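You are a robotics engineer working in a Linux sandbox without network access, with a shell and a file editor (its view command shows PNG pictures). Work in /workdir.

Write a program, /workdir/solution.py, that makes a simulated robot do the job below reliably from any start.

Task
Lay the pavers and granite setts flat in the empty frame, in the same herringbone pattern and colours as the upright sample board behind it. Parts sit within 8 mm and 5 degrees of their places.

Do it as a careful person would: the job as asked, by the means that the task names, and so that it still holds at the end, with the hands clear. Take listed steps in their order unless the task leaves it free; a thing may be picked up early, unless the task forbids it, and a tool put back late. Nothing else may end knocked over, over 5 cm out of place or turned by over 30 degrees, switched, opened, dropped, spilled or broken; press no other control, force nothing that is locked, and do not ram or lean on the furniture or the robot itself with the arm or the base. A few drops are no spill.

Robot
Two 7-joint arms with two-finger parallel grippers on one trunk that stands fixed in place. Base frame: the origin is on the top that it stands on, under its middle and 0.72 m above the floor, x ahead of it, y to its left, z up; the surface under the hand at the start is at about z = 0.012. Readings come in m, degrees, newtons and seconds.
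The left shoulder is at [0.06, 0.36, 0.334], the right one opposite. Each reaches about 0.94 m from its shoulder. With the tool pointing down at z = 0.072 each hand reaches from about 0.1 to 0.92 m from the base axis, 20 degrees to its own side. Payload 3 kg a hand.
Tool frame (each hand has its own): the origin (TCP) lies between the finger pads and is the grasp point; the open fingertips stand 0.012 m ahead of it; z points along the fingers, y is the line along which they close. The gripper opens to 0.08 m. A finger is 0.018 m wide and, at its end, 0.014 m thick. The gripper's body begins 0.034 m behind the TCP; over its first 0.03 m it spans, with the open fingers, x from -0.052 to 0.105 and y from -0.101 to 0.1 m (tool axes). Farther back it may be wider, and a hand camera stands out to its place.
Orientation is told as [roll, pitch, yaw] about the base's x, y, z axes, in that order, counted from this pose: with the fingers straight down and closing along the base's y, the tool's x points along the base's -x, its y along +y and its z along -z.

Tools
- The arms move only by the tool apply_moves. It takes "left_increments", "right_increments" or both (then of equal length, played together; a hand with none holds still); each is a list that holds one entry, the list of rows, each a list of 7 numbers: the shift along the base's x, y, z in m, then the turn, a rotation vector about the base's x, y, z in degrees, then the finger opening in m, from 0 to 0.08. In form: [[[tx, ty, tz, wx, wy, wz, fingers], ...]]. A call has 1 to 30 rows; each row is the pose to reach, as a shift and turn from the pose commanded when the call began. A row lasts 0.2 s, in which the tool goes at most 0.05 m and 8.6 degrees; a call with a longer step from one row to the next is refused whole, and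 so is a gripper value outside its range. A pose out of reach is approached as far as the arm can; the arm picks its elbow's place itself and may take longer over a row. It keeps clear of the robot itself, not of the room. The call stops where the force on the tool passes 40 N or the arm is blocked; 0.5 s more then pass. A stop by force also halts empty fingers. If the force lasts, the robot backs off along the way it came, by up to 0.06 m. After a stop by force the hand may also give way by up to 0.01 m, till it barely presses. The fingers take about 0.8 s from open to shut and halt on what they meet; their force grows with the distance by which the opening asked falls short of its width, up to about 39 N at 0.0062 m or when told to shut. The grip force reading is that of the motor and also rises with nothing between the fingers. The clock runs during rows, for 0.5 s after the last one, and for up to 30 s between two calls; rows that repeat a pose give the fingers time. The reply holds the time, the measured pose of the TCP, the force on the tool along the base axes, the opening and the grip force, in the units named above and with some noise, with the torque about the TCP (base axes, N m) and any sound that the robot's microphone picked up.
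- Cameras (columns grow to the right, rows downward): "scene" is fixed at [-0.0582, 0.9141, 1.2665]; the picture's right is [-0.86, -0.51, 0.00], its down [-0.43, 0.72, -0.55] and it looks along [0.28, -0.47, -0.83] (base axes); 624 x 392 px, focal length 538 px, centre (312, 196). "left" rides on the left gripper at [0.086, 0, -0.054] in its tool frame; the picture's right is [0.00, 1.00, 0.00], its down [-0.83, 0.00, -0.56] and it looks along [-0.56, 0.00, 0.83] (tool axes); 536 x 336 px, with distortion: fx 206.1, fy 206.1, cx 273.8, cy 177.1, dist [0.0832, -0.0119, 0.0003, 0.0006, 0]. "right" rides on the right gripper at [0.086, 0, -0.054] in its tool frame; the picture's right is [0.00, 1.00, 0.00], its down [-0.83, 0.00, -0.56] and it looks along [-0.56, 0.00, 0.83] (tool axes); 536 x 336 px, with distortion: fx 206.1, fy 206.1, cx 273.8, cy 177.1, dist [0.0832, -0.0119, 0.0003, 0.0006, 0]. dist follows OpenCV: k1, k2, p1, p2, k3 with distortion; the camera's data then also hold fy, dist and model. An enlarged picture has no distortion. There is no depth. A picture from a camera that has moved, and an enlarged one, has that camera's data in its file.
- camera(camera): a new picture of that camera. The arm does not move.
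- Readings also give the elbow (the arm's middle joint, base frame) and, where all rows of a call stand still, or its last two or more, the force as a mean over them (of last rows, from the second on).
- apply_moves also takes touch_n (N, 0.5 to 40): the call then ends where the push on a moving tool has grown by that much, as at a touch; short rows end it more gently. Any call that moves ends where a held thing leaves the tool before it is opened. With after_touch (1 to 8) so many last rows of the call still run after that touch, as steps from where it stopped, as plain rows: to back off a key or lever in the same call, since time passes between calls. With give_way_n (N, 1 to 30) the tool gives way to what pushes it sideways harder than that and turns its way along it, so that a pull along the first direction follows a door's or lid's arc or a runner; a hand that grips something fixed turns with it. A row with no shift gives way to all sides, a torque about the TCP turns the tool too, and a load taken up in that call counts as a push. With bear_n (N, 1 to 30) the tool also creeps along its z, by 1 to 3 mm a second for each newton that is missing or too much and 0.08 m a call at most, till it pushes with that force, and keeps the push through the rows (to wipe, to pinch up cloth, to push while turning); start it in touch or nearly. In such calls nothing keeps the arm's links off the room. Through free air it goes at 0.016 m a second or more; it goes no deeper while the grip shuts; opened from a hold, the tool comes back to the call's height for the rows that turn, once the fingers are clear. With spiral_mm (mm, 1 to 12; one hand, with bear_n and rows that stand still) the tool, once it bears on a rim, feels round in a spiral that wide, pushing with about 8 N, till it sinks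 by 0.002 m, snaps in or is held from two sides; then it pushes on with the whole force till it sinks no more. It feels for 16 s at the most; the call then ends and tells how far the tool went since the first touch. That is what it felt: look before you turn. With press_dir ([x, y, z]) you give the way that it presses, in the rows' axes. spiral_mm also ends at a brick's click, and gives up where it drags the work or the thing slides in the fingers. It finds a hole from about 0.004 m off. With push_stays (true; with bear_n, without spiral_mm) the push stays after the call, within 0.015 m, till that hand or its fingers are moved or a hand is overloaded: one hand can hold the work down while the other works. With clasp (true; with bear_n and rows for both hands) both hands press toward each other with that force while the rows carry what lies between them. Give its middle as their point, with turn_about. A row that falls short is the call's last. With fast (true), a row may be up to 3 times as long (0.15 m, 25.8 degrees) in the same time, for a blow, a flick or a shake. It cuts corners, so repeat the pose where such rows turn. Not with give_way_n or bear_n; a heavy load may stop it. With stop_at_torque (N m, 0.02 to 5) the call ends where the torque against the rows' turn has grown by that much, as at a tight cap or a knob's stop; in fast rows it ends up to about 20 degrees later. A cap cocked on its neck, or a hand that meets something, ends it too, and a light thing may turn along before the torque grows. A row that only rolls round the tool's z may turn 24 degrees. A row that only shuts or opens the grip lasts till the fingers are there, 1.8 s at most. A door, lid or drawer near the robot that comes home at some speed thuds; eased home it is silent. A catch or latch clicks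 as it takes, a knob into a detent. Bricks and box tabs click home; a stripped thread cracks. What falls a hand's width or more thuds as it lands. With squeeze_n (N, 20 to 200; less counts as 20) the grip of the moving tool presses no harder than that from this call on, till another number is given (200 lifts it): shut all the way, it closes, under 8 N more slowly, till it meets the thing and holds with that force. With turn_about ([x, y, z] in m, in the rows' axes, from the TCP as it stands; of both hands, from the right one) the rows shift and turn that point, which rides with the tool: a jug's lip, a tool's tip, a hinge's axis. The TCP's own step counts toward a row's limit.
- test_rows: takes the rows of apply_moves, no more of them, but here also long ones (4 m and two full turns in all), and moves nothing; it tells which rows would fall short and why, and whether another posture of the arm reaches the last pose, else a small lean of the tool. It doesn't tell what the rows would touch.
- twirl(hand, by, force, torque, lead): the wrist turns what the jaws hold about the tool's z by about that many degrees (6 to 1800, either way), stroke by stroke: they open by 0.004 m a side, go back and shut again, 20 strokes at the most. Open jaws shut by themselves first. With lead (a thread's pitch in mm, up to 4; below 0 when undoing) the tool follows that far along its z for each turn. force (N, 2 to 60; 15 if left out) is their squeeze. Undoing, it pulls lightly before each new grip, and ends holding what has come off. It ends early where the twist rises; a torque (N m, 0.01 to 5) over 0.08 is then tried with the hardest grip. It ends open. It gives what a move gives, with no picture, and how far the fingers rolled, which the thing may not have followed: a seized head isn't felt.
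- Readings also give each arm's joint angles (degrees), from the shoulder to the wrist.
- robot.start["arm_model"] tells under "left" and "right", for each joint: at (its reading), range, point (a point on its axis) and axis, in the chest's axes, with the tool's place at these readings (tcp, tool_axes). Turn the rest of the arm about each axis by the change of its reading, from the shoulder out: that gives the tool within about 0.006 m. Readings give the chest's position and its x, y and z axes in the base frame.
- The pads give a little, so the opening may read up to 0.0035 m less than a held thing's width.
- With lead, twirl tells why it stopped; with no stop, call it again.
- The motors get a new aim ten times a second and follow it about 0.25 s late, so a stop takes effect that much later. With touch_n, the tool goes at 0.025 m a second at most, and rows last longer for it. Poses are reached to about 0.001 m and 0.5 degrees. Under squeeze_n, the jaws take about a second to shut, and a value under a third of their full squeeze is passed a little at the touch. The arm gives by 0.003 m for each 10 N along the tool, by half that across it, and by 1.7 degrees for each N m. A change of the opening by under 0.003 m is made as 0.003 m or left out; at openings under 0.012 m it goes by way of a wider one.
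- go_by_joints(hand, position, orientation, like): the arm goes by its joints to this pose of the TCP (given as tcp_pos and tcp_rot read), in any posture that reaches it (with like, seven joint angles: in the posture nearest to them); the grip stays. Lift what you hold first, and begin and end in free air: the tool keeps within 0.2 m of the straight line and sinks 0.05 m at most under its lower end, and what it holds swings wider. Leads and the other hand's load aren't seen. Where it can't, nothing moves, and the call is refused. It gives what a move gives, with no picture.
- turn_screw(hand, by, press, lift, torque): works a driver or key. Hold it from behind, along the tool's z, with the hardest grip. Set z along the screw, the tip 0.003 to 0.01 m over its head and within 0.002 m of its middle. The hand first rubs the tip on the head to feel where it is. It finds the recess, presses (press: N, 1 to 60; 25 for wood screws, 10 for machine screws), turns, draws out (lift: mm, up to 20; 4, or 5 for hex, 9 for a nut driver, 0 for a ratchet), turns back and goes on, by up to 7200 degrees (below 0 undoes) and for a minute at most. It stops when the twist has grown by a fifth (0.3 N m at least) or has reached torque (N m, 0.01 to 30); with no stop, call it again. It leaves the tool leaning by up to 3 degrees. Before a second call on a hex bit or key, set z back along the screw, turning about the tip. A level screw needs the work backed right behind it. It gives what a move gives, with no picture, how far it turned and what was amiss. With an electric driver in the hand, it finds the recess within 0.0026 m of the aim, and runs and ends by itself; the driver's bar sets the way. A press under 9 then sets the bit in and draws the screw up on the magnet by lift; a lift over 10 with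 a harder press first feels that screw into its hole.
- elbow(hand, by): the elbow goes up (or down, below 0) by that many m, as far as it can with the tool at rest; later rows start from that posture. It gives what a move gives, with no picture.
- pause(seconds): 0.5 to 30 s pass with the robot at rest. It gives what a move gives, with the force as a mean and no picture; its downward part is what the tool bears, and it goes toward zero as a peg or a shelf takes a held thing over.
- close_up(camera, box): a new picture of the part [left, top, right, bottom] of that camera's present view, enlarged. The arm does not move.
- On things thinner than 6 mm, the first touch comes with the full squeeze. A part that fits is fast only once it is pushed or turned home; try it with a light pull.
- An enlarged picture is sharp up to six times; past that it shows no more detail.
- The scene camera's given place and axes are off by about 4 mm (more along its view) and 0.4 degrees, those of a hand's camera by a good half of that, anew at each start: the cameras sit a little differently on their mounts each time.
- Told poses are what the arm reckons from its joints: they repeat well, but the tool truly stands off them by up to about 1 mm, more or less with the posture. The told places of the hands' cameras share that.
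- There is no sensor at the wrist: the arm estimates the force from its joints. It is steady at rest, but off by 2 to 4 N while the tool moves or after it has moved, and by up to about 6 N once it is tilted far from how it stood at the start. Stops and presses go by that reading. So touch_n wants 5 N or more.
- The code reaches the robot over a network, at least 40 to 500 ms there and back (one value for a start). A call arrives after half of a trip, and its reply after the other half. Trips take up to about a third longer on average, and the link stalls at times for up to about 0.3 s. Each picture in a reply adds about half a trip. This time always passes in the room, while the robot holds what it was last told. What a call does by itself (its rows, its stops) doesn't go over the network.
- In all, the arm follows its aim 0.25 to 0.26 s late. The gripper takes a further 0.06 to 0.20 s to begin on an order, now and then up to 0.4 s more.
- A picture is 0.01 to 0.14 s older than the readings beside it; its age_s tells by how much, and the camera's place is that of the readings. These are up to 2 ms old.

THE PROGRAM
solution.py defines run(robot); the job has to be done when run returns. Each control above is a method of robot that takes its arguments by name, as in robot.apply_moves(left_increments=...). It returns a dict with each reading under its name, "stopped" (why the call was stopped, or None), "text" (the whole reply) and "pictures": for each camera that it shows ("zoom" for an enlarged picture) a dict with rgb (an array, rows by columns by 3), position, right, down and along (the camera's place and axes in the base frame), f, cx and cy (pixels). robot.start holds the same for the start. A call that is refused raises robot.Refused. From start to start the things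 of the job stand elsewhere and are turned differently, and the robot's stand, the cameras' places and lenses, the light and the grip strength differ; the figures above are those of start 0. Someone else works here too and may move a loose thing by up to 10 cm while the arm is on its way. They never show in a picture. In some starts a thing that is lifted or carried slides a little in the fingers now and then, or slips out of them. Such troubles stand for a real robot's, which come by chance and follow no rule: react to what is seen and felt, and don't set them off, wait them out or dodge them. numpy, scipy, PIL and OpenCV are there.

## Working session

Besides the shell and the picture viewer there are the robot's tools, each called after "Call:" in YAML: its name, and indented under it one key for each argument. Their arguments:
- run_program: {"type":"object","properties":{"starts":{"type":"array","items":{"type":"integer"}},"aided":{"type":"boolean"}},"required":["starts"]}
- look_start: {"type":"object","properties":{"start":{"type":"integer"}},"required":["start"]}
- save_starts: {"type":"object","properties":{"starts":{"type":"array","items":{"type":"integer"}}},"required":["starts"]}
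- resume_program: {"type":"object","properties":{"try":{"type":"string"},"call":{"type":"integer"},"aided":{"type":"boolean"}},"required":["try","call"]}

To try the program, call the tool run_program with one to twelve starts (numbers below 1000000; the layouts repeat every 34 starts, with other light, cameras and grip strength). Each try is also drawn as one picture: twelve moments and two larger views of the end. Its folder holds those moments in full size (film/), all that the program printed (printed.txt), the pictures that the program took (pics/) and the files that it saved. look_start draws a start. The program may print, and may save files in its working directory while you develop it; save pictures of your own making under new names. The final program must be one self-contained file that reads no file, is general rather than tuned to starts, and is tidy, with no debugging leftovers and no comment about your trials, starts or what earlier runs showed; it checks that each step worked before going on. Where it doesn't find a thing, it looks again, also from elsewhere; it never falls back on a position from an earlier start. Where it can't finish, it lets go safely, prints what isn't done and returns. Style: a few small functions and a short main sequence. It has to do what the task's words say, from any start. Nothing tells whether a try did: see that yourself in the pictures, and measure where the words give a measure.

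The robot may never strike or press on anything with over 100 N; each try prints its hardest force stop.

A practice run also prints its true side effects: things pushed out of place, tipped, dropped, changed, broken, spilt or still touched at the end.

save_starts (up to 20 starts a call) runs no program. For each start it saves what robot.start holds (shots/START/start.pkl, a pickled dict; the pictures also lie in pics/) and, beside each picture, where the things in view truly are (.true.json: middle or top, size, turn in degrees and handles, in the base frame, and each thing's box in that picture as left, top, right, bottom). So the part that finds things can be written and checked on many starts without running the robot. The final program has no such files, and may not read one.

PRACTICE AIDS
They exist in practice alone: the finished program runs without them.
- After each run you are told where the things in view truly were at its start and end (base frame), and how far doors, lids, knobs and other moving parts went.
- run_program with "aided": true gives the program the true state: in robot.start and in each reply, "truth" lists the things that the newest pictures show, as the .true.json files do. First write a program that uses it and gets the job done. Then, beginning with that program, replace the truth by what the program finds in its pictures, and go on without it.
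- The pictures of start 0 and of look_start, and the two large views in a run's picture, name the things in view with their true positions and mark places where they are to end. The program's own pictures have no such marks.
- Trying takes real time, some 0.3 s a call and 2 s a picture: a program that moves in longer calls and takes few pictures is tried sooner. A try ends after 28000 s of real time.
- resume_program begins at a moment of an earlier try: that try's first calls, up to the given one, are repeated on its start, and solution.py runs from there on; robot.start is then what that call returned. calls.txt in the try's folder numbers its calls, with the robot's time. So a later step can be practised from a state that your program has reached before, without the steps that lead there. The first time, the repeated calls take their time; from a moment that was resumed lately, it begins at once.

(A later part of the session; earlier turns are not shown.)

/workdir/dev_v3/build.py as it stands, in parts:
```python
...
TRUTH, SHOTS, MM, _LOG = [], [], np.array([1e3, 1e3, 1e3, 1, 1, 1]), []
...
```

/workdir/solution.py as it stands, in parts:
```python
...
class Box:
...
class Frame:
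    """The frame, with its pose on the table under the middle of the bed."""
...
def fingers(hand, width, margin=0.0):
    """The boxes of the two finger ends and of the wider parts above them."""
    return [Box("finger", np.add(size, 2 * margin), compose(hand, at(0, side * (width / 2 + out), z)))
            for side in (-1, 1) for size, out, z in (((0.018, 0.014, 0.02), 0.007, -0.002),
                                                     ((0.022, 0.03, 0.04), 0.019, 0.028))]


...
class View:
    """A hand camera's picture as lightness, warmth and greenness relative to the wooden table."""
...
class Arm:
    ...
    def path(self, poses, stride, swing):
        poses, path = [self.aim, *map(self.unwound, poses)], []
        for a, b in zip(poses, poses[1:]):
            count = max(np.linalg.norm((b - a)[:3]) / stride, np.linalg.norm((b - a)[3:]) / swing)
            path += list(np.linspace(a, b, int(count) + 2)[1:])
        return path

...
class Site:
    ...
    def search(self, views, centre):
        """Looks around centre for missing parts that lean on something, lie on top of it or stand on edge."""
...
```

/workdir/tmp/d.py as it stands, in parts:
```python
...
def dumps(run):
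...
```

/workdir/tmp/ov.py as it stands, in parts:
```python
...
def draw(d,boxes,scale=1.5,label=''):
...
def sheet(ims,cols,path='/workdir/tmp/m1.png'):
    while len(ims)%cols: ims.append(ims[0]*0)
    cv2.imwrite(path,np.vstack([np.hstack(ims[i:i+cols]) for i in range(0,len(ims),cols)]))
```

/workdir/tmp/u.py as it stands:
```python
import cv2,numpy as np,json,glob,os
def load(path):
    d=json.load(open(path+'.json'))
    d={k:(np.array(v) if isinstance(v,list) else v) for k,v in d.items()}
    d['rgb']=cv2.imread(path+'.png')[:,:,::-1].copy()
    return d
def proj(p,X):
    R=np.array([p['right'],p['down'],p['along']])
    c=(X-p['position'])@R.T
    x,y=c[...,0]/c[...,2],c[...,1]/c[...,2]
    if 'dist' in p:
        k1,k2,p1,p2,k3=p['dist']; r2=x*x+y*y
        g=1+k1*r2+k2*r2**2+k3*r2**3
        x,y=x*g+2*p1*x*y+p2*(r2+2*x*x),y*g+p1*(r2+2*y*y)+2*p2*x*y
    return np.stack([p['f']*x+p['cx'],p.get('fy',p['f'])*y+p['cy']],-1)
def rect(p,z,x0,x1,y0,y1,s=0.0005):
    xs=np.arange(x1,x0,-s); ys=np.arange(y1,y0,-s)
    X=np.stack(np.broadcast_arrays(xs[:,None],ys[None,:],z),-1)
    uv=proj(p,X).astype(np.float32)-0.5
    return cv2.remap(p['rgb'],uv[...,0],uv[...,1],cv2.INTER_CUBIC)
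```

```bash
cd /workdir && cat dev/p3_site.py
```

```text
# ---------------------------------------------------------------- what is known of the table

def read_board(view, frame):
    """Finds the sample behind the frame. Gives its pose and the places in the frame, or None."""
    cells = lattice(np.arange(GRID[0]) - (GRID[0] - 1) / 2, np.arange(GRID[1]) - (GRID[1] - 1) / 2, [0]) * CELL
    patch = lattice(*[np.linspace(-0.0235, 0.0235, 7)] * 2, [0])

    def shares(pose):
        colours = view.sample(view.project(placed(pose, cells[:, None] + patch)))
        return np.array([looks_like(kind, colours).mean(1) for kind in SIZES])

    def joint(a, b):
        """How dark a line runs between two cells."""
        across = (b - a) / CELL
        strip = (a + b) / 2 + lattice(np.linspace(-0.01, 0.01, 21), np.linspace(-0.015, 0.015, 9)) @ [across, across[[1, 0, 2]]]
        light = view.sample(view.project(placed(board, strip)))[:, 0].reshape(21, 9).mean(1)
        return np.median(light) - light.min()

    near = np.arange(-0.04, 0.041, 0.004)
    board = max((compose(frame.pose, BOARD + at(*shift)) for shift in lattice(near, 2 * near)),
                key=lambda pose: shares(pose).max(0).sum())
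    log("board", relative(frame.pose, board), np.sort(shares(board).max(0))[:6], np.sort(np.sort(shares(board), 0)[1])[-3:])  #D
    if shares(board).max(0).min() < 0.4:
        return None
    kinds = np.array(list(SIZES))[shares(board).argmax(0)]
    places = [Box("grey", SIZES["grey"], at(*cell[:2], BED + THICK / 2)) for cell in cells[kinds == "grey"]]
    for kind in ("red", "beige"):
        odd = np.round((cells - cells[0]).sum(1) / CELL) % 2 == 1
        first, second = cells[(kinds == kind) & odd], cells[(kinds == kind) & ~odd]
        cost = np.array([[joint(a, b) if np.linalg.norm(a - b) < 1.1 * CELL else 100 for b in second] for a in first])
        if len(first) != len(second) or cost[linear_sum_assignment(cost)].sum() >= 100:
            return None
        for a, b in zip(first, second[linear_sum_assignment(cost)[1]]):
            places.append(Box(kind, SIZES[kind], at(*(a + b)[:2] / 2, BED + THICK / 2, yaw=90 * np.isclose(a[0], b[0]))))
    log("".join(k[0] for k in kinds[::-1]))  #D
    return board, places


def offset(part, pose):
    """The part's pose in the axes of another pose, with its yaw taken the nearest way round."""
    off, period = relative(pose, part.pose), 90 if part.size[0] == part.size[1] else 180
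    off[5] = (off[5] + period / 2) % period - period / 2
    return off


def clearance(points, boxes):
    return min([box.distance(points).min() for box in boxes], default=1.0)


class Site:
    def __init__(self, frame, board, places):
        self.frame, self.places, self.parts = frame, places, []
        SITE[:] = [self]  #D
        ledge = at(*relative(frame.pose, board)[:2] + [0.025, 0], 0.025)
        self.board = [Box("board", (0.29, 0.396, 0.05), compose(board, at(0.037, 0, -0.025))),
                      Box("board", (0.2, 0.4, 0.05), compose(frame.pose, ledge))]
        self.lugs = [Box("lug", (0.026, 0.024, 0.014), compose(frame.pose, at(y=side * (OPENING[1] / 2 + RIM + 0.01))))
                     for side in (-1, 1)]

    def obstacles(self, without=None):
        return self.board + self.lugs + self.frame.rims() + [part for part in self.parts if part is not without]

    def near(self, part):
        """What a hand at this part could run into."""
        table = Box("table", (3, 3, 0.1), at(z=-0.05))
        return [table] + [box for box in self.obstacles(part) if box.distance(part.pose[:3]) < 0.16]

    def goal(self, place):
        """Where a part is put: a little toward the far left corner, to leave room for the last ones."""
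        limit = (OPENING - np.ptp(place.points(), axis=0)[:2]) / 2 - RIM_GAP
        snug = np.clip(place.pose[:2] * SNUG + SNUG_SHIFT, -limit, limit)
        return compose(self.frame.pose, np.r_[snug, place.pose[2:]])

    def filler(self, place):
        """The part that sits in this place, if any."""
        pose = compose(self.frame.pose, place.pose)
        for part in self.parts:
            off = offset(part, pose)
            if part.kind == place.kind and np.linalg.norm(off[:3]) < 0.006 and abs(off[3:]).max() < 3.5:
                return part
        return None

    def empty(self):
        return [place for place in self.places if not self.filler(place)]

    def loose(self):
        laid = [self.filler(place) for place in self.places]
        return [part for part in self.parts if part not in laid]

    def missing(self):
        """The kind of each part that the pattern needs and that hasn't been found."""
        return list((Counter(place.kind for place in self.places) - Counter(part.kind for part in self.parts)).elements())

    def due(self):
        """The empty places that have no other empty one on their far or left side."""
        def follows(place, other):
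            touching = np.ptp(place.points(), axis=0)[:2] / 2 + np.ptp(other.points(), axis=0)[:2] / 2
            return (abs((other.pose - place.pose)[:2] - 0.006 * np.eye(2)) < touching).all(1).any()

        empty = self.empty()
        return [place for place in empty if not any(follows(place, other) for other in empty if other is not place)]

    def framed(self, point):
        return (abs(local(self.frame.pose, point)[:2]) < OPENING / 2).all()

    def observe(self, views, centre, reach):
        """Checks the known parts around centre against the pictures and adds those that are new in the last one."""
        def in_sight(part):
            others = [box for box in self.obstacles() if box.distance(part.pose[:3]) > -0.005]
            seen = views[-1].sees(part.points()[1::2], others).mean() > 0.75
            return seen and abs(part.pose[:2] - centre[:2]).max() < reach

        known = [part for part in self.parts if in_sight(part)]
        fresh = [Box(kind, SIZES[kind], pose - at(z=THICK / 2)) for level in (0, BED)
                 for _, kind, pose in rectangles(views[-1], np.r_[centre[:2], level + THICK], reach, SIZES)
                 if self.framed(pose[:3]) == (level == BED)]
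        self.parts = [part for part in self.parts if part not in known]
        tall = [part for part in known if not part.flat()]
        scores = {part: seek(part, views, FLAT, self.obstacles() + [box for box in tall if box is not part]) + 0.1 * (part in known)
                  for part in known + list(filter(in_sight, fresh))}
        for part in sorted(scores, key=scores.get, reverse=True):
            if scores[part] > 0.52 and clearance(part.points(share=0.7), self.obstacles()) > 0:
                self.parts.append(part)
                log("  kept" if part in known else "  new", part.kind, part.pose, round(scores[part], 2), true_error(part))  #D
            elif part in known: log("  lost", part.kind, part.pose, round(scores[part], 2), true_error(part))  #D

    def search(self, views, centre):
        """Looks around centre for missing parts that lean on something, lie on top of it or stand on edge."""
        for kind in set(self.missing()):
            guesses = [Box(kind, size, at(*centre[:2], 0.04)) for size in (SIZES[kind], np.take(SIZES[kind], [0, 2, 1]))]
            scores = [seek(part, views, ANYHOW, self.near(part), 10000) for part in guesses]
            for part, score in zip(guesses, scores): log("  SEARCH", kind, part.size[2], part.pose, round(score, 2), true_error(part))  #D
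            if max(scores) > 0.52:
                self.parts.append(guesses[np.argmax(scores)])


def true_error(part):  #D
    best = [(np.r_[(part.pose[:3] - t["centre"]) * 1e3, offset(part, at(yaw=t["yaw"]))[5]], t["tilt"]) for t in TRUTH if "tilt" in t and np.linalg.norm(np.array(t["centre"]) - part.pose[:3]) < 0.03]  #D
    return f"TRUE {np.round(best[0][0], 1)} t{best[0][1]}" if best else ""  #D
```

```bash
cd /workdir && cat dev/p4_steps.py dev/p5_main.py dev/build.py
```

```text
# ---------------------------------------------------------------- planning

Grip = namedtuple("Grip", "cost hand opening part_in_hand")


def body_points(hand):
    bar = Box("body", (0.066, 0.204, 0.03), compose(hand, at(z=0.049)))
    camera = Box("body", (0.157, 0.05, 0.03), compose(hand, at(-0.0265, 0, 0.049)))
    return np.concatenate([box.points((9, 11, 2)) for box in [bar, camera, *fingers(hand, 0.06)[1::2]]])


def finger_gaps(hand, half_width, obstacles):
    """How far from the part each finger should come down, to stay between it and its neighbours."""
    steps, gaps = np.arange(0.0005, 0.0285, 0.0005), []
    for side in (1, -1):
        points = placed(hand, lattice(side * (half_width + steps), np.linspace(-0.011, 0.011, 9), [-TIP, 0])[:, [1, 0, 2]])
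        blocked = np.any([box.distance(points).reshape(len(steps), -1).min(1) < 0.0005 for box in obstacles], 0)
        gaps.append(((steps[blocked].min() if blocked.any() else steps[-1]) - 0.014) / 2)
    return np.array(gaps)


def hand_poses(site, part, yaws, shifts, depths):
    """Poses of the hand over the part that keep its body clear: (cost, pose, the part's pose in the hand)."""
    obstacles = site.near(part)
    for yaw, shift, depth, tilt in lattice(yaws, shifts, depths, (0, -15, 15, 30, 38)):
        on_part = at(shift * part.size[0], 0, part.size[2] / 2 + TIP - depth, pitch=tilt)
        hand = compose(compose(part.pose, at(yaw=yaw)), on_part)
        room = clearance(body_points(hand), obstacles + [part])
        if room > 0.003:
            cost = (shift / 0.25) ** 2 + (depths[0] - depth) / 0.002 + abs(hand[3:5]).sum() / 10 + (room < 0.008)
            yield cost, hand, relative(compose(at(yaw=yaw), on_part), at())


def grips(site, part):
    """The ways to take a part between the fingers."""
    yaws = range(0, 360, 90 if part.size[0] == part.size[1] else 180)
    obstacles, found = site.near(part), []
    for cost, hand, part_in_hand in hand_poses(site, part, yaws, (0, -0.12, 0.12, -0.24, 0.24), (DEPTH, 0.012)):
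        gaps = finger_gaps(hand, part.size[1] / 2, obstacles)
        if gaps.min() >= 0.0015:
            found.append(Grip(cost + (max(0.005 - gaps.min(), 0) / 0.002) ** 2, compose(hand, at(y=(gaps[0] - gaps[1]) / 2)),
                              part.size[1] + gaps.sum(), part_in_hand))
    return found


def presses(site, part):
    """The ways to set the fingertips on top of a part, to drag it."""
    return [Grip(cost, hand, 0.014, part_in_hand)
            for cost, hand, part_in_hand in hand_poses(site, part, range(0, 360, 45), [0], [0])]


def holding_pose(part_pose, part_in_hand):
    return compose(part_pose, relative(part_in_hand, at()))


def backed(hand, distance=0.09):
    return compose(hand, at(z=distance))


def route(site, start, goal):
    """Waypoints to the goal along the lane between the robot and the board."""
    lane = site.frame.pose[0] + np.array([-0.05, 0.05])
    return [np.r_[np.clip(pose[0], *lane), pose[1:]] for pose in (start, goal)] + [goal]


def over(site, hand, part, part_in_hand):
    """The hand's pose raised so that the held part clears all that lies about."""
    top = max([BED + THICK] + [other.points()[:, 2].max() for other in site.parts])
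    return hand + at(z=top + 0.024 + part.size[2] / 2 - compose(hand, part_in_hand)[2])


def headroom(site, part, hand):
    """How far above this pose the hand has to stay, so as not to touch the part's new neighbours."""
    tips = [tip.points((7, 7, 2)) for play in (0, 0.01) for tip in fingers(hand, part.size[1] + play)[::2]]
    points = np.concatenate([*tips, body_points(hand)])
    near = [box for box in site.obstacles(part) if box.distance(points).min() < 0.03]
    return next((z for z in np.arange(0.001, 0.03, 0.0005) if clearance(points + [0, 0, z], near) > 0.0025), 0.03)


def layings(site):
    """The moves (part, goal) that fill a place which is due and clear."""
    loose, goals = site.loose(), [place.moved(site.goal(place)) for place in site.due()]
    return [(part, goal.pose) for goal in goals for part in loose if part.kind == goal.kind and part.flat()
            and clearance(goal.points((9, 5, 3)), [other for other in loose if other is not part]) > 0.003]


def nudges(site):
    """The moves of parts that lie on the bed nearly in their place."""
    offsets = [(part, goal, offset(part, goal)) for part, goal in layings(site)]
    return [(part, np.r_[goal[:5], part.pose[5] - off[5]]) for part, goal, off in offsets
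            if site.framed(part.pose[:3]) and np.linalg.norm(off[:2]) < 0.025 and abs(off[5]) < 25]


def clearings(site):
    """The moves that take a part which is askew or in the way to a free spot on the table."""
    def room(part, spot):
        needed = Box(part.kind, (part.size[0], 0.14 if part.on_edge() else WIDE, part.size[2]), spot)
        free = clearance(needed.points((9, 9, 2)), site.obstacles(part))
        return min(free, 0.03) - 0.02 * np.linalg.norm((spot - part.pose)[:2])

    wanted = [part for part in site.loose() if part.kind in [place.kind for place in site.due()]]
    grid, moves = lattice(np.arange(-0.15, 0.1, 0.04), np.arange(-0.44, 0.45, 0.04), (0, 90)), []
    for part in site.loose():
        others = [other for other in wanted if other is not part]
        if not part.flat() or site.framed(part.pose[:3]) or clearance(part.points(), others) < 0.022:
            spots = [compose(site.frame.pose, at(x, y, part.size[2] / 2, yaw=yaw)) for x, y, yaw in grid]
            spots = sorted((spot for spot in spots if not site.framed(spot[:3])), key=lambda spot: -room(part, spot))
            moves += [(part, spot) for spot in spots[:4] if room(part, spot) > 0]
    return moves


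def shifts(site):
    """The moves that drag a part which can't be gripped to where the hand has more room."""
    bases = [Box("base", (0.4, 0.4, 1), at(0.06, y)) for y in (-0.36, 0.36)]
    back = Box("back", (0.2, 3, 1), compose(site.frame.pose, at(BOARD[0] + 0.1)))

    def room(part, step):
        points, near = part.points((15, 8, 3)), site.near(part)[1:]
        way = [clearance(points + step[:3] * t, near) for t in np.linspace(0, 1, 9)]
        far = clearance((part.pose + step)[None, :3], [*bases, back, *site.board]) - 0.08
        if min(way) < min(way[0] - 0.0005, 0.003):
            return -1
        return min(way[-1], 0.03) + min(far, 0) - 0.05 * np.linalg.norm(step)

    steps = [at(*step) for step in lattice(*[np.arange(-0.06, 0.061, 0.02)] * 2)]
    kinds = [place.kind for place in site.due()]
    best = [(part, max(steps, key=lambda step: room(part, step))) for part in site.loose()
            if part.kind in kinds or site.framed(part.pose[:3]) or not part.flat()]
    return [(part, part.pose + step) for part, step in best if np.linalg.norm(step) > 0.01]


def choose(site, arms, moves, ways):
    """The easiest of the moves that a hand can make in one of these ways: (arm, part, grip, goal), or None."""
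    options, found = [], {part: ways(site, part) for part in {part for part, _ in moves}}
    for (part, goal), arm in itertools.product(moves, arms):
        for grip in found[part]:
            cost = grip.cost + arm.strain(grip.hand) - 3 * site.framed(part.pose[:3])
            options.append((cost + np.random.exponential(0.01 + part.tries), arm, part, grip, goal))
    for _, arm, part, grip, goal in sorted((option for option in options if option[0] < 40), key=lambda option: option[0]):
        park(site, [other for other in arms if other is not arm])
        there = [*route(site, arm.aim, backed(grip.hand)), grip.hand]
        if not arm.reaches(*there):
            continue
        yaws = [0] if ways is presses else range(0, 360, 90 if part.size[0] == part.size[1] else 180)
        ends = [(holding_pose(end, grip.part_in_hand), end) for end in (compose(goal, at(yaw=yaw)) for yaw in yaws)]
        for hand, end in sorted(ends, key=lambda end: abs(end[0][5] + 30 * arm.side)):
            onward = [] if ways is presses else [there[-2], *route(site, there[-2], backed(hand))]
            if headroom(site, part, hand) < (0.005 if ways is presses else 0.024) and arm.reaches(*there, *onward, hand):
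                log("CHOOSE", ways.__name__, arm.name, part.kind, part.pose, "grip", grip.part_in_hand, round(grip.opening, 4), round(grip.cost, 2), "to", end)  #D
                return arm, part, grip, end
    return None


# ---------------------------------------------------------------- steps

def park(site, arms):
    for arm in arms:
        if np.linalg.norm((arm.aim - arm.home)[:3]) > 0.01:
            arm.move(*route(site, arm.aim, arm.home), opening=0.08)
            arm.rest()


def approach(site, arm, part, grip, ways):
    """Goes over the part and looks at it again. Gives the grip as it fits now, or None."""
    part.tries += 1
    arrived = arm.move(*route(site, arm.aim, backed(grip.hand)), opening=0.07)
    site.observe([arm.look()], part.pose[:3], 0.11)
    same = [other for other in (ways(site, part) if arrived and part in site.parts else [])
            if abs(relative(grip.part_in_hand, other.part_in_hand)[3:]).max() < 1]
    return min(same, key=lambda other: other.cost + 50 * np.linalg.norm((other.hand - grip.hand)[:3]), default=None)


def take(site, arm, part, grip):
    """Grips the part and lifts it. Gives its pose in the hand and its grain, or None."""
    if arm.move(backed(grip.hand, DEPTH + 0.009), opening=grip.opening) and arm.move(grip.hand, stride=0.003, touch_n=8):
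        arm.move(grip.hand, opening=0)
        view, part.pose = arm.look(), compose(arm.pose, grip.part_in_hand)
        log("  gripped", true_error(part))  #D
        if arm.holds(part):
            site.parts.remove(part)
            arm.move(backed(grip.hand, 0.03), over(site, backed(grip.hand, 0.05), part, grip.part_in_hand))
            return grip.part_in_hand, grain(view, part.size, part.pose)
        arm.move(arm.aim, opening=grip.opening)
    return None


def roomiest(box, obstacles, limit=0.008):
    """The small level shift that takes the box well clear of its neighbours."""
    points = box.points((15, 8, 2))
    near = [other for other in obstacles if other.distance(points).min() < 2 * limit]
    steps = lattice(*[np.linspace(-limit, limit, 17)] * 2, [0])
    return at(*min(steps, key=lambda s: s @ s * 200 + sum(np.exp(-o.distance(points + s).min() / 0.001) for o in near)))


def lower(site, arm, part, part_in_hand, goal):
    """Lowers the part beside its neighbours, pushes them home and goes as deep as the fingers allow."""
    hand = holding_pose(goal, part_in_hand)
    aside, rise = roomiest(part.moved(goal), site.parts), headroom(site, part, hand)
    level = hand + at(z=max(RIM_TOP + 0.003 - BED, rise))
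    log("  lower", aside[:2] * 1e3, rise)  #D
    if arm.move(over(site, hand, part, part_in_hand) + aside, hand + aside + at(z=THICK + 0.008), touch_n=12):
        arm.move(level + aside, level - np.clip(aside, -0.001, 0.001), stride=0.0035, touch_n=12)
    if arm.holds(part) and arm.pose[2] < level[2] + 0.002:
        arm.move(level, hand + at(z=rise), stride=0.0035, touch_n=12)
    return np.linalg.norm((arm.pose - hand)[:2]) < 0.003 and (arm.pose - hand)[2] < max(rise + 0.002, 0.008)


def put(site, arm, part, load, goal):
    """Carries the held part to the goal, allowing for a slide in the fingers. Tells whether it got there."""
    part_in_hand, known_grain = load
    start, end = (over(site, hand, part, part_in_hand) for hand in (arm.aim, holding_pose(goal, part_in_hand)))
    if not (arm.holds(part) and arm.move(start, *(route(site, start, end) if abs(start - end)[1] > 0.03 else [end]))):
        return False
    pose, match = follow(arm.look(), part.size, compose(arm.pose, part_in_hand), known_grain)
    log("  held", round(match, 2), relative(compose(arm.pose, part_in_hand), pose) * MM, true_error(part.moved(pose)))  #D
    return lower(site, arm, part, relative(arm.pose, pose), goal)


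def topple(arm):
    """Tips the part that stands between the open fingers over onto its face."""
    arm.move(arm.aim + at(z=0.006), opening=0.08)
    arm.move(compose(arm.aim, at(y=0.058)), stride=0.003, touch_n=15)


def carry(site, arm, part, grip, goal):
    """Takes the part to the goal, or back to where it was if it won't go down there."""
    origin, load = part.pose, take(site, arm, part, grip)
    for pose in (goal, goal, origin) if load else ():
        if put(site, arm, part, load, pose) and arm.holds(part) and arm.release():
            part.pose = pose
            site.parts.append(part)
            if part.on_edge() and pose is goal:
                topple(arm)
            return
    if load: log("SLIPPED", arm.pose, arm.width)  #D
    arm.set_down()


def drag(site, arm, part, grip, goal):
    """Sets the fingertips on the part, presses lightly and slides it to the goal."""
    step = (arm.unwound(holding_pose(goal, grip.part_in_hand)) - arm.unwound(grip.hand)) * (1, 1, 0, 0, 0, 1)
    step[5] = (step[5] + 180) % 360 - 180
    if arm.move(backed(grip.hand, 0.008), opening=grip.opening):
        if not arm.move(backed(grip.hand, -0.006), stride=0.001, touch_n=6):
            top, press = arm.aim, at(z=-0.002)
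            arm.move(top + press, top + press + step, top + step, stride=max(np.linalg.norm(step[:2]) / 15, 0.001), touch_n=20)
            part.pose = part.pose + (arm.pose - top) * (1, 1, 0, 0, 0, 1)


def check(site, arm, centre, expected):
    """Lifts the hand and looks at centre; if an expected part is gone, from other sides too."""
    arm.lift()
    views = []
    for dx, yaw in ((0, None), (0.03, 0), (0, -90), (-0.02, 45)):
        pose = np.r_[centre[:2], arm.aim[2:]] if yaw is None else at(centre[0] + dx, centre[1], 0.16, yaw=yaw * arm.side)
        way = route(site, arm.aim, pose) if np.linalg.norm(pose - arm.aim) > 0.02 else [pose]
        if clearance(body_points(pose), site.board) > 0.01 and arm.reaches(*way):
            arm.move(*way, opening=0.08)
            views.append(arm.look())
            site.observe(views, centre, 0.13)
            if expected <= set(site.parts):
                return
    if views:
        site.search(views, centre)
    log("MISSING", site.missing(), [(t["name"], t["centre"], t["yaw"], t["tilt"]) for t in TRUTH if "tilt" in t and t["name"][0] in "rbg" and all(np.linalg.norm(b.pose[:3] - t["centre"]) > 0.006 for b in site.parts)])  #D


def survey(site, arms, lean):
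    """Looks into the frame and, unless that is full, over the table around it."""
    x, y = site.frame.pose[:2]
    for arm in arms:
        park(site, [other for other in arms if other is not arm])
        for dx, dy, pitch in ((0.03, 0, 10), (-0.02, 0.08, 35), (-0.02, 0.36, 25), (0.1, 0.36, 10)):
            pose = at(x + dx, y + dy * arm.side, 0.27, pitch=pitch, yaw=-lean * arm.side)
            arm.move(*route(site, arm.aim, pose), opening=0.08)
            view = arm.look()
            site.observe([view], view.eye() - view.axes[2] * view.eye()[2] / view.axes[2, 2], 0.24)
            log("SURVEY", [(k, sum(p.kind == k for p in site.parts)) for k in SIZES])  #D
            if not site.empty():
                return


def find_frame(arm):
    for y, yaw in ((0, 0), (0.15, 0), (-0.15, 0), (0, 45)):
        arm.move(at(0.42, y, 0.33, pitch=15, yaw=-yaw * arm.side))
        view = arm.look()
        for _, _, pose in rectangles(view, np.array([0.42, y, BED]), 0.25, {"bed": OPENING})[:3]:
            frame = Frame(at(*pose[:2], yaw=(pose[5] + 90) % 180 - 90))
            agree = fit(frame, [view], (0.01, 0.01, 0.01, 0, 0, 5), (0.012, 0.006, 0.003), True)
            log("frame", frame.pose, agree)  #D
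            if agree > 0.6:
                return Frame(frame.pose * (1, 1, 0, 0, 0, 1))
    return None


def calibrate(arm, frame):
    """Finds how the camera sits on this hand, from views of the empty frame."""
    views = []
    for x, y, z, yaw in ((-0.04, 0, 0.2, 0), (-0.02, -0.14, 0.11, 0), (-0.02, 0.14, 0.11, 0), (0, 0.06, 0.13, -90), (0, -0.07, 0.18, 45)):
        arm.move(at(*frame.pose[:2] + (x, y * arm.side), z, yaw=yaw * arm.side))
        views.append(arm.look())
    start, spread, fits = frame.pose, np.array([0.001, 0.001, 0.0025, 0.002, 0.002, 0.002]), []
    for guess in np.random.normal(size=(6, 6)) * spread:
        frame.pose, arm.mount[:] = start, guess
        fit(frame, views, 2 * FLAT, (0.012, 0.006, 0.003) * 3, True, spread)
        fits.append((fit(frame, views, 2 * FLAT, (0.003, 0.002), False, spread), frame.pose, arm.mount.copy()))
    agree, frame.pose, arm.mount[:] = max(fits, key=lambda found: found[0])
    log("calibrated", arm.name, frame.pose, arm.mount * 1e3, agree)  #D
    return agree > 0.85


def set_up(arms):
    """Finds the frame, calibrates both cameras and reads the sample. Gives the site, or None."""
    for arm in arms:
        arm.move(np.r_[arm.aim[0] - 0.03, arm.aim[1], 0.37, 0, 0, 0])
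    for arm in arms:
        arm.rest()
    frame, sample = find_frame(arms[0]), None
    for arm in arms if frame else []:
        seen = frame if arm is arms[0] else Frame(frame.pose)
        if not any(calibrate(arm, seen) for _ in range(3)):
            return None
        arm.bias = (seen.pose - frame.pose)[:3]
        arm.aim = arm.aim - at(*arm.bias)
        for y in (0, 0.08, -0.08):
            if not sample:
                arm.move(at(*frame.pose[:2] + (0.05, y), 0.32, pitch=-32))
                sample = read_board(arm.look(), frame)
        arm.move(np.r_[arm.aim[:2], arm.home[2:]], arm.home)
        arm.rest()
    return Site(frame, *sample) if sample else None


def work(site, arms):
    """Makes the most useful move that is possible now. Tells whether there was one."""
    for moves, ways, do in ((nudges, presses, drag), (layings, grips, carry), (clearings, grips, carry), (shifts, presses, drag)):
        choice = choose(site, arms, moves(site), ways)
        if choice:
            arm, part, grip, goal = choice
            log("MOVE", moves.__name__)  #D
            expected, origin = set(site.parts), part.pose
            grip = approach(site, arm, part, grip, ways)
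            if grip:
                do(site, arm, part, grip, goal)
            check(site, arm, arm.aim, expected)
            for spot in (origin, goal) if grip else ():
                if site.framed(spot[:3]) and np.linalg.norm((spot - arm.aim)[:2]) > 0.1:
                    check(site, arm, spot, set(site.parts))
            log("PUT", part.kind, offset(part, goal) * MM, part in site.parts, "left", len(site.empty()))  #D
            return True
    log("NO CHOICE", [(p.kind, p.pose.round(3).tolist()) for p in site.loose()], [p.kind for p in site.due()])  #D
    return False


def pave(site, arms):
    """Works and inspects in turn till every place is filled, or nothing helps any more."""
    survey(site, arms, 0)
    for lean in (0, 30, -20, 60):
        left = [len(site.empty())]
        while left[-1] and len(left) - np.argmin(left) < 10 and work(site, arms):
            left.append(len(site.empty()))
        survey(site, arms, lean)
        if not site.empty():
            return


def run(robot):
    arms = [Arm(robot, "right"), Arm(robot, "left")]
    site = set_up(arms)
    if not site:
        print("Nothing is laid: the frame or the sample board could not be made out.")
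        return
    try:
        pave(site, arms)
    except robot.Refused as reason:
        print("Stopped:", reason)
        for arm in arms:
            arm.set_down()
            arm.lift()
    park(site, arms)
    empty = [place.kind for place in site.empty()]
    print("Not laid: " + ", ".join(empty) if empty else "All parts are laid.")
    robot.camera(camera="scene")  #D
import sys,glob,re
final='final' in sys.argv
extra=[a for a in sys.argv[1:] if a.endswith('.py')]
files=sorted(glob.glob('/workdir/dev/p[0-9]_*.py'))
if extra: files=[f for f in files if not f.endswith('_main.py')]+extra
src=''.join(open(f).read() for f in files)
DBG='''
np.set_printoptions(precision=4, suppress=True, linewidth=200)
TRUTH, SHOTS, MM, _LOG = [], [], np.array([1e3, 1e3, 1e3, 1, 1, 1]), []
SITE, HELDP = [], []
def dump(arm, reply):
    import pickle, sys
    s = SITE[0] if SITE else None
    fr = sys._getframe(2)
    d = dict(hand=arm.name, pose=arm.pose, width=arm.width, mount=arm.mount.copy(), truth=list(TRUTH), by=fr.f_code.co_name, bias=arm.bias, frame=s.frame.pose if s else None,
             parts=[(p.kind, p.size, p.pose) for p in s.parts] if s else [], board=[(p.kind, p.size, p.pose) for p in s.board] if s else [],
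             in_hand=fr.f_locals.get("part_in_hand"), kind=getattr(fr.f_locals.get("part"), "kind", None))
    SHOTS.append(d)
    with open("dump.pkl", "ab") as f: pickle.dump(d, f)
def log(*a):
    if not _LOG: _LOG.append(open("log.txt", "w"))
    print(*[np.array2string(x, precision=4 if abs(x).max(initial=0) < 1e9 else 1, separator=" ", formatter={"float_kind": lambda v: f"{round(v, 4):.4g}"}) if isinstance(x, np.ndarray) else x for x in a], file=_LOG[0], flush=True)
'''
if final:
    src=''.join(l for l in src.splitlines(True) if not l.rstrip().endswith('#D'))
else:
    src=src.replace('\nLONG, WIDE',DBG+'\nLONG, WIDE',1)
    src+='''

_run = run
def run(robot):
    try: _run(robot)
    except Exception:
        import traceback; log("CRASH", traceback.format_exc()); print(traceback.format_exc()[-600:])
'''
open('/workdir/solution.py','w').write(src)
print(len(src.splitlines()),'lines')
```

```bash
cd /workdir && cat tmp/inject.txt && cat tmp/d.py tmp/ov.py tmp/c5.py tmp/rep.sh tmp/ed.py && ls runs | tail -30
```

```text
_put, _rng = put, np.random.default_rng()
def put(site, arm, part, load, goal):
    if arm.holds(part) and site.framed(goal[:3]) and _rng.random() < 0.25 and len(DROPS) < 5:
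        start, end = (over(site, hand, part, load[0]) for hand in (arm.aim, holding_pose(goal, load[0])))
        way = arm.path([start, *route(site, start, end)], 0.02, 7.5)
        ks = [k for k in range(len(way) - 1) if clearance(way[k][None, :3] * (1, 1, 0) + (0, 0, 0.02), site.obstacles()) < 0.03] or [0]
        k = _rng.choice(ks); DROPS.append(k)
        arm.move(start, *way[:k + 1:3], way[k]); arm.move(way[k + 1], opening=0.06); arm.move(arm.aim, opening=0)
        arm.look(); log("DROP", part.kind, arm.pose, [(t["name"], t["centre"], t["yaw"], t["tilt"]) for t in TRUTH if "tilt" in t and t["name"][0] in "rbg" and all(np.linalg.norm(b.pose[:3] - t["centre"]) > 0.006 for b in site.parts)])
        return False
    return _put(site, arm, part, load, goal)
DROPS = []
import pickle,glob,sys,numpy as np
sys.path.insert(0,'/workdir/dev'); sys.path.insert(0,'/workdir/tmp')
from u import load
def dumps(run):
    D=[]
    try: f=open(f'/workdir/runs/{run}/dump.pkl','rb')
    except FileNotFoundError: return D
    while True:
        try: D.append(pickle.load(f))
        except EOFError: break
    for d,p in zip(D,sorted(glob.glob(f'/workdir/runs/{run}/pics/*zoom.png'))): d['path']=p[:-4]
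    return D
from d import *
from p1_vision import *
def view(d): return View(load(d['path']),d['mount'],d.get('bias',np.zeros(3)),fingers(d['pose'],d['width'],0.004))
KIND={'r':'red','b':'beige','g':'grey'}
def truths(d): return [(Box(KIND[t['name'][0]],SIZES[KIND[t['name'][0]]],at(*t['centre'],yaw=t['yaw'])),t['tilt']) for t in d['truth'] if 'tilt' in t and t['name'].split()[-1] in('paver','sett')]
def draw(d,boxes,scale=1.5,label=''):
    v=view(d); im=cv2.resize(cv2.imread(d['path']+'.png'),None,fx=scale,fy=scale,interpolation=cv2.INTER_CUBIC)
    for b,c in boxes:
        P=placed(b.pose,np.array([[-1,-1,1],[1,-1,1],[1,1,1],[-1,1,1]])*b.size/2)
        if ((P-v.eye())@v.axes[2]).min()<0.01: continue
        for p in (v.project(P)+0.5)*scale-0.5:
            if abs(p).max()<3000: cv2.circle(im,tuple(int(round(x)) for x in p),2,c,-1)
    cv2.putText(im,label,(5,20),0,0.7,(0,0,255),2)
    return im
def sheet(ims,cols,path='/workdir/tmp/m1.png'):
    while len(ims)%cols: ims.append(ims[0]*0)
    cv2.imwrite(path,np.vstack([np.hstack(ims[i:i+cols]) for i in range(0,len(ims),cols)]))
from ov import *
ims=[]
def add(run,i):
    d=dumps(run)[i]; ims.append(draw(d,[(Box(*p),(0,255,0)) for p in d['parts']],1.2,f'{run} {i}'))
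import sys
for a in sys.argv[1:]:
    r,i=a.split(':'); add(r,int(i))
sheet(ims,2)
# usage: rep.sh RUN  -> unusual events only
for f in /workdir/runs/$1_start*/log.txt; do echo "== $f $(grep -c ^MOVE $f) moves, $(grep ^PUT $f | tail -1 | sed 's/.*left/left/')"; grep -E "SLIP|DROP|lost|NO CH|CRASH|Error|passed its|left the tool|blocked|SEARCH|MISSING|MOVE (nud|clea|shi)" $f | sed 's/err \[.*\] w/w/; s/(.* hand)://; s/the force on the tool//' | cut -c1-${2:-170} | head -${3:-25}; done
def sub(p,a,b):
    s=open(p).read(); assert s.count(a)==1,(p,a,s.count(a)); open(p,'w').write(s.replace(a,b))
def between(p,a,b,new):
    s=open(p).read(); i=s.index(a); j=s.index(b,i) if b else len(s); open(p,'w').write(s[:i]+new+s[j:])
P1,P2,P3,P4,P5=['/workdir/dev/'+n for n in('p1_vision.py','p2_arm.py','p3_site.py','p4_steps.py','p5_main.py')]
010_start12
010_start3
010_start5
010_start7
010_start9
011_start12
011_start3
011_start5
011_start7
012_start0
012_start2
013_start12
013_start3
013_start5
013_start9
014_start13
014_start14
014_start15
014_start16
014_start17
014_start18
014_start19
014_start4
015_start13
016_start13
017_start0
017_start1
017_start2
017_start6
018_start0
```

```bash
cd /workdir/tmp && python3 ../dev/build.py && cat > e1.py <<'E'
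import sys,time
sys.path.insert(0,'/workdir')
from d import *
import solution as S
from solution import *
S.log=lambda *a: print(*[np.round(x,4) if isinstance(x,np.ndarray) else x for x in a])
def view(d): return View(load(d['path']),d['mount'],d.get('bias',np.zeros(3)),fingers(d['pose'],d['width'],0.004))
for run,idx,kind in (('017_start1',range(33,37),'beige'),('017_start6',range(79,83),'grey'),('017_start6',range(100,104),'grey'),('017_start6',range(105,109),'grey'),('017_start6',range(179,183),'red')):
    D=dumps(run); ds=[D[i] for i in idx]
    print('==',run,idx,[d['by'] for d in ds],[d['pose'][:3].round(3).tolist() for d in ds])
    d=ds[-1]
    site=Site.__new__(Site); site.frame=Frame(d['frame']); site.parts=[Box(*p) for p in d['parts']]; site.board=[Box(*p) for p in d['board']]; site.lugs=[]
    site.missing=lambda kind=kind:[kind]
    S.TRUTH[:]=d['truth']
    t=time.time(); site.search([view(x) for x in ds],ds[0]['pose'][:3]); print(time.time()-t)
E
python3 e1.py
```

```text
932 lines
== 017_start1 range(33, 37) ['check', 'check', 'check', 'check'] [[0.475, -0.103, 0.13], [0.505, -0.104, 0.161], [0.474, -0.103, 0.16], [0.455, -0.103, 0.16]]
  SEARCH beige 0.03 [  0.47    -0.0684   0.0436 -26.2282  -0.5789 -16.3078] 0.33 TRUE [ 0.  -3.4  6.6 -3.3] t90
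  SEARCH beige 0.05 [  0.47    -0.0654   0.0371  -1.0717   0.3502 -12.33  ] 0.67 TRUE [ 0.  -0.4  0.1  0.7] t90
5.609096050262451
== 017_start6 range(79, 83) ['check', 'check', 'check', 'check'] [[0.423, -0.159, 0.13], [0.453, -0.159, 0.16], [0.423, -0.159, 0.16], [0.402, -0.159, 0.16]]
  SEARCH grey 0.03 [ 0.4509 -0.202   0.0259 -2.5644 -1.2231 88.1209] 0.5 
  SEARCH grey 0.05 [ 0.4576 -0.2022  0.0175 17.0086 -3.7822 91.6675] 0.61 
5.578273057937622
== 017_start6 range(100, 104) ['check', 'check', 'check', 'check'] [[0.4, -0.183, 0.13], [0.43, -0.184, 0.16], [0.4, -0.184, 0.16], [0.38, -0.183, 0.16]]
  SEARCH grey 0.03 [  0.38    -0.1465   0.0424   1.2035 -47.4148  -0.4894] 0.42 TRUE [ 8.   2.5  5.4 -4.5] t90
  SEARCH grey 0.05 [  0.3727  -0.1473   0.0387   1.1139   2.1461 -87.9555] 0.51 TRUE [ 0.7  1.7  1.7 -2. ] t90
5.574641942977905
== 017_start6 range(105, 109) ['check', 'check', 'check', 'check'] [[0.397, -0.234, 0.13], [0.427, -0.234, 0.16], [0.397, -0.233, 0.16], [0.376, -0.234, 0.159]]
  SEARCH grey 0.03 [  0.3811  -0.1479   0.0514 -24.1776 -50.1904  17.7561] 0.44 TRUE [ 9.1  1.1 14.4 13.8] t90
  SEARCH grey 0.05 [  0.3702  -0.1469   0.0407  -3.0763   0.2445 -89.1515] 0.63 TRUE [-1.8  2.1  3.7 -3.2] t90
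5.516431570053101
== 017_start6 range(179, 183) ['check', 'check', 'check', 'check'] [[0.374, -0.149, 0.129], [0.404, -0.15, 0.16], [0.374, -0.149, 0.16], [0.354, -0.15, 0.16]]
  SEARCH red 0.03 [  0.4008  -0.1794   0.0689   4.9852 -21.4542  71.3058] 0.52 
  SEARCH red 0.05 [  0.4011  -0.1751   0.0592  22.0981 -27.6464  52.4499] 0.59 
5.663664817810059
```

```bash
cd /workdir/tmp && python3 c5.py 017_start6:79 017_start6:80 017_start6:179 017_start6:180 && grep -n -E "picture (79|82|179|182)$" -A3 ../runs/017_start6/log.txt | cut -c1-330
```

```text
504:  picture 79
505-  kept beige [0.3733 -0.0519 0.027 0 0 -1.295] 0.98 TRUE [ 0.3 -1.9  0.  -1.3] t0
506-  kept beige [0.4246 -0.1017 0.027 0 0 -0.8077] 0.95 TRUE [ 0.6 -0.7  0.  -0.8] t0
507-  kept grey [0.501 -0.2054 0.027 0 0 -90.43] 0.86 TRUE [-1.  -0.4  0.  -0.4] t0
--
521:  picture 82
522-  kept beige [0.3732 -0.0506 0.027 0 0 0.2365] 0.96 TRUE [ 0.2 -0.6  0.   0.2] t0
523-  kept beige [0.4247 -0.1014 0.027 0 0 -0.4723] 0.94 TRUE [ 0.7 -0.4  0.  -0.5] t0
524-  kept red [0.5021 -0.0775 0.027 0 0 -90.57] 0.92 TRUE [-0.9 -1.5  0.   0.4] t0
--
1283:  picture 179
1284-  kept beige [0.4242 -0.0991 0.027 0 0 -1.393] 0.99 TRUE [-0.8 -1.1  0.   0.6] t0
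1285-  kept grey [0.4495 -0.2007 0.027 0 0 -1.367] 0.92 TRUE [-0.5  1.3 -0.   0.6] t0
1286-  kept beige [0.4764 -0.1521 0.027 0 0 -1.036] 0.9 TRUE [-0.6 -0.1  0.  -0. ] t0
--
1305:  picture 182
1306-  kept beige [0.3733 -0.0478 0.027 0 0 0.3293] 0.93 TRUE [ 0.3 -0.8  0.   0.3] t0
1307-  kept grey [0.4496 -0.2022 0.027 0 0 -1.605] 0.93 TRUE [-0.4 -0.2 -0.   0.4] t0
1308-  kept beige [0.4246 -0.0992 0.027 0 0 -1.342] 0.92 TRUE [-0.4 -1.2  0.   0.7] t0
```

View /workdir/tmp/m1.png

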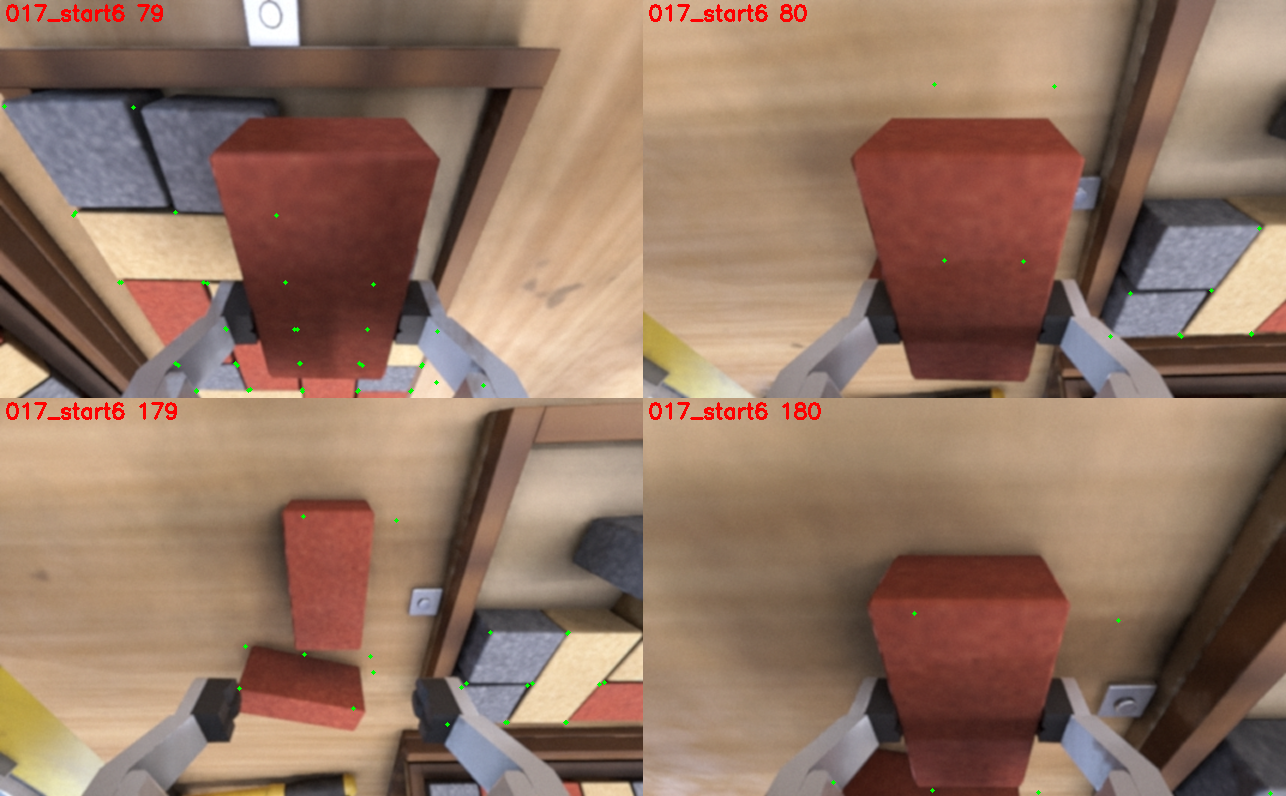

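```bash
cd /workdir/tmp && ls ../runs/017_start6/pics/*zoom.png | sed -n '1,4p;14,24p'; ls ../runs/017_start6/pics/*zoom.png | wc -l; sed -i "s#sorted(glob.glob(f'/workdir/runs/{run}/pics/\*zoom.png'))#sorted(glob.glob(f'/workdir/runs/{run}/pics/*zoom.png'),key=lambda p:int(p.split('/')[-1].split('_')[0]))#" d.py && tail -3 d.py && python3 e1.py
```

```text
../runs/017_start6/pics/008_zoom.png
../runs/017_start6/pics/010_zoom.png
../runs/017_start6/pics/012_zoom.png
../runs/017_start6/pics/015_zoom.png
../runs/017_start6/pics/048_zoom.png
../runs/017_start6/pics/051_zoom.png
../runs/017_start6/pics/053_zoom.png
../runs/017_start6/pics/059_zoom.png
../runs/017_start6/pics/061_zoom.png
../runs/017_start6/pics/064_zoom.png
../runs/017_start6/pics/066_zoom.png
../runs/017_start6/pics/071_zoom.png
../runs/017_start6/pics/076_zoom.png
../runs/017_start6/pics/080_zoom.png
../runs/017_start6/pics/089_zoom.png
679
        except EOFError: break
    for d,p in zip(D,sorted(glob.glob(f'/workdir/runs/{run}/pics/*zoom.png'),key=lambda p:int(p.split('/')[-1].split('_')[0]))): d['path']=p[:-4]
    return D
== 017_start1 range(33, 37) ['check', 'check', 'check', 'check'] [[0.475, -0.103, 0.13], [0.505, -0.104, 0.161], [0.474, -0.103, 0.16], [0.455, -0.103, 0.16]]
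  SEARCH beige 0.03 [  0.47    -0.0684   0.0436 -26.2282  -0.5789 -16.3078] 0.33 TRUE [ 0.  -3.4  6.6 -3.3] t90
  SEARCH beige 0.05 [  0.47    -0.0654   0.0371  -1.0717   0.3502 -12.33  ] 0.67 TRUE [ 0.  -0.4  0.1  0.7] t90
5.73660683631897
== 017_start6 range(79, 83) ['check', 'check', 'check', 'check'] [[0.423, -0.159, 0.13], [0.453, -0.159, 0.16], [0.423, -0.159, 0.16], [0.402, -0.159, 0.16]]
  SEARCH grey 0.03 [   0.3832   -0.1876    0.0355   52.4436   -2.579  -100.1835] 0.46 TRUE [11.2 -3.6 -1.5 -0.2] t90
  SEARCH grey 0.05 [  0.3724  -0.185    0.0379   0.8417  -0.4649 -63.3504] 0.71 TRUE [  0.4  -1.    0.9 -53.4] t90
5.612300872802734
== 017_start6 range(100, 104) ['check', 'check', 'check', 'check'] [[0.4, -0.183, 0.13], [0.43, -0.184, 0.16], [0.4, -0.184, 0.16], [0.38, -0.183, 0.16]]
  SEARCH grey 0.03 [  0.3805  -0.1464   0.0465  42.0734   2.8729 -78.5862] 0.45 TRUE [8.5 2.6 9.5 7.4] t90
  SEARCH grey 0.05 [  0.3718  -0.15     0.038   -0.4918  -0.5273 -53.4909] 0.7 TRUE [-0.2 -1.   1.  32.5] t90
5.270483732223511
== 017_start6 range(105, 109) ['check', 'check', 'check', 'check'] [[0.397, -0.234, 0.13], [0.427, -0.234, 0.16], [0.397, -0.233, 0.16], [0.376, -0.234, 0.159]]
  SEARCH grey 0.03 [  0.366   -0.1481   0.0451 -34.2753  16.7788 -82.7926] 0.43 TRUE [-6.   0.9  8.1  3.2] t90
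  SEARCH grey 0.05 [ 0.3718 -0.1513  0.0379  0.6928  1.9016 89.3521] 0.7 TRUE [-0.2 -2.3  0.9 -4.6] t90
5.590308904647827
== 017_start6 range(179, 183) ['check', 'check', 'check', 'check'] [[0.374, -0.149, 0.129], [0.404, -0.15, 0.16], [0.374, -0.149, 0.16], [0.354, -0.15, 0.16]]
  SEARCH red 0.03 [ 0.4248 -0.0317  0.0541 17.8018 22.2949 98.1001] 0.34 
  SEARCH red 0.05 [  0.4332  -0.0636   0.0558  16.6252   9.4204 119.2363] 0.39 
5.674824237823486
```

```bash
cd /workdir/tmp && cat > e2.py <<'E'
from ov import *
D=dumps('017_start6'); ims=[]
for i,pose in ((80,[0.3724,-0.185,0.0379,0.84,-0.46,-63.35]),(101,[0.3718,-0.15,0.038,-0.5,-0.5,-53.5]),(106,[0.3718,-0.1513,0.0379,0.7,1.9,89.35]),(107,[0.3718,-0.1513,0.0379,0.7,1.9,89.35])):
    ims.append(draw(D[i],[(Box('grey',(0.05,0.03,0.05),pose),(0,255,0))],1.2,str(i)))
sheet(ims,2)
E
python3 e2.py
```

```text
(no output)
```

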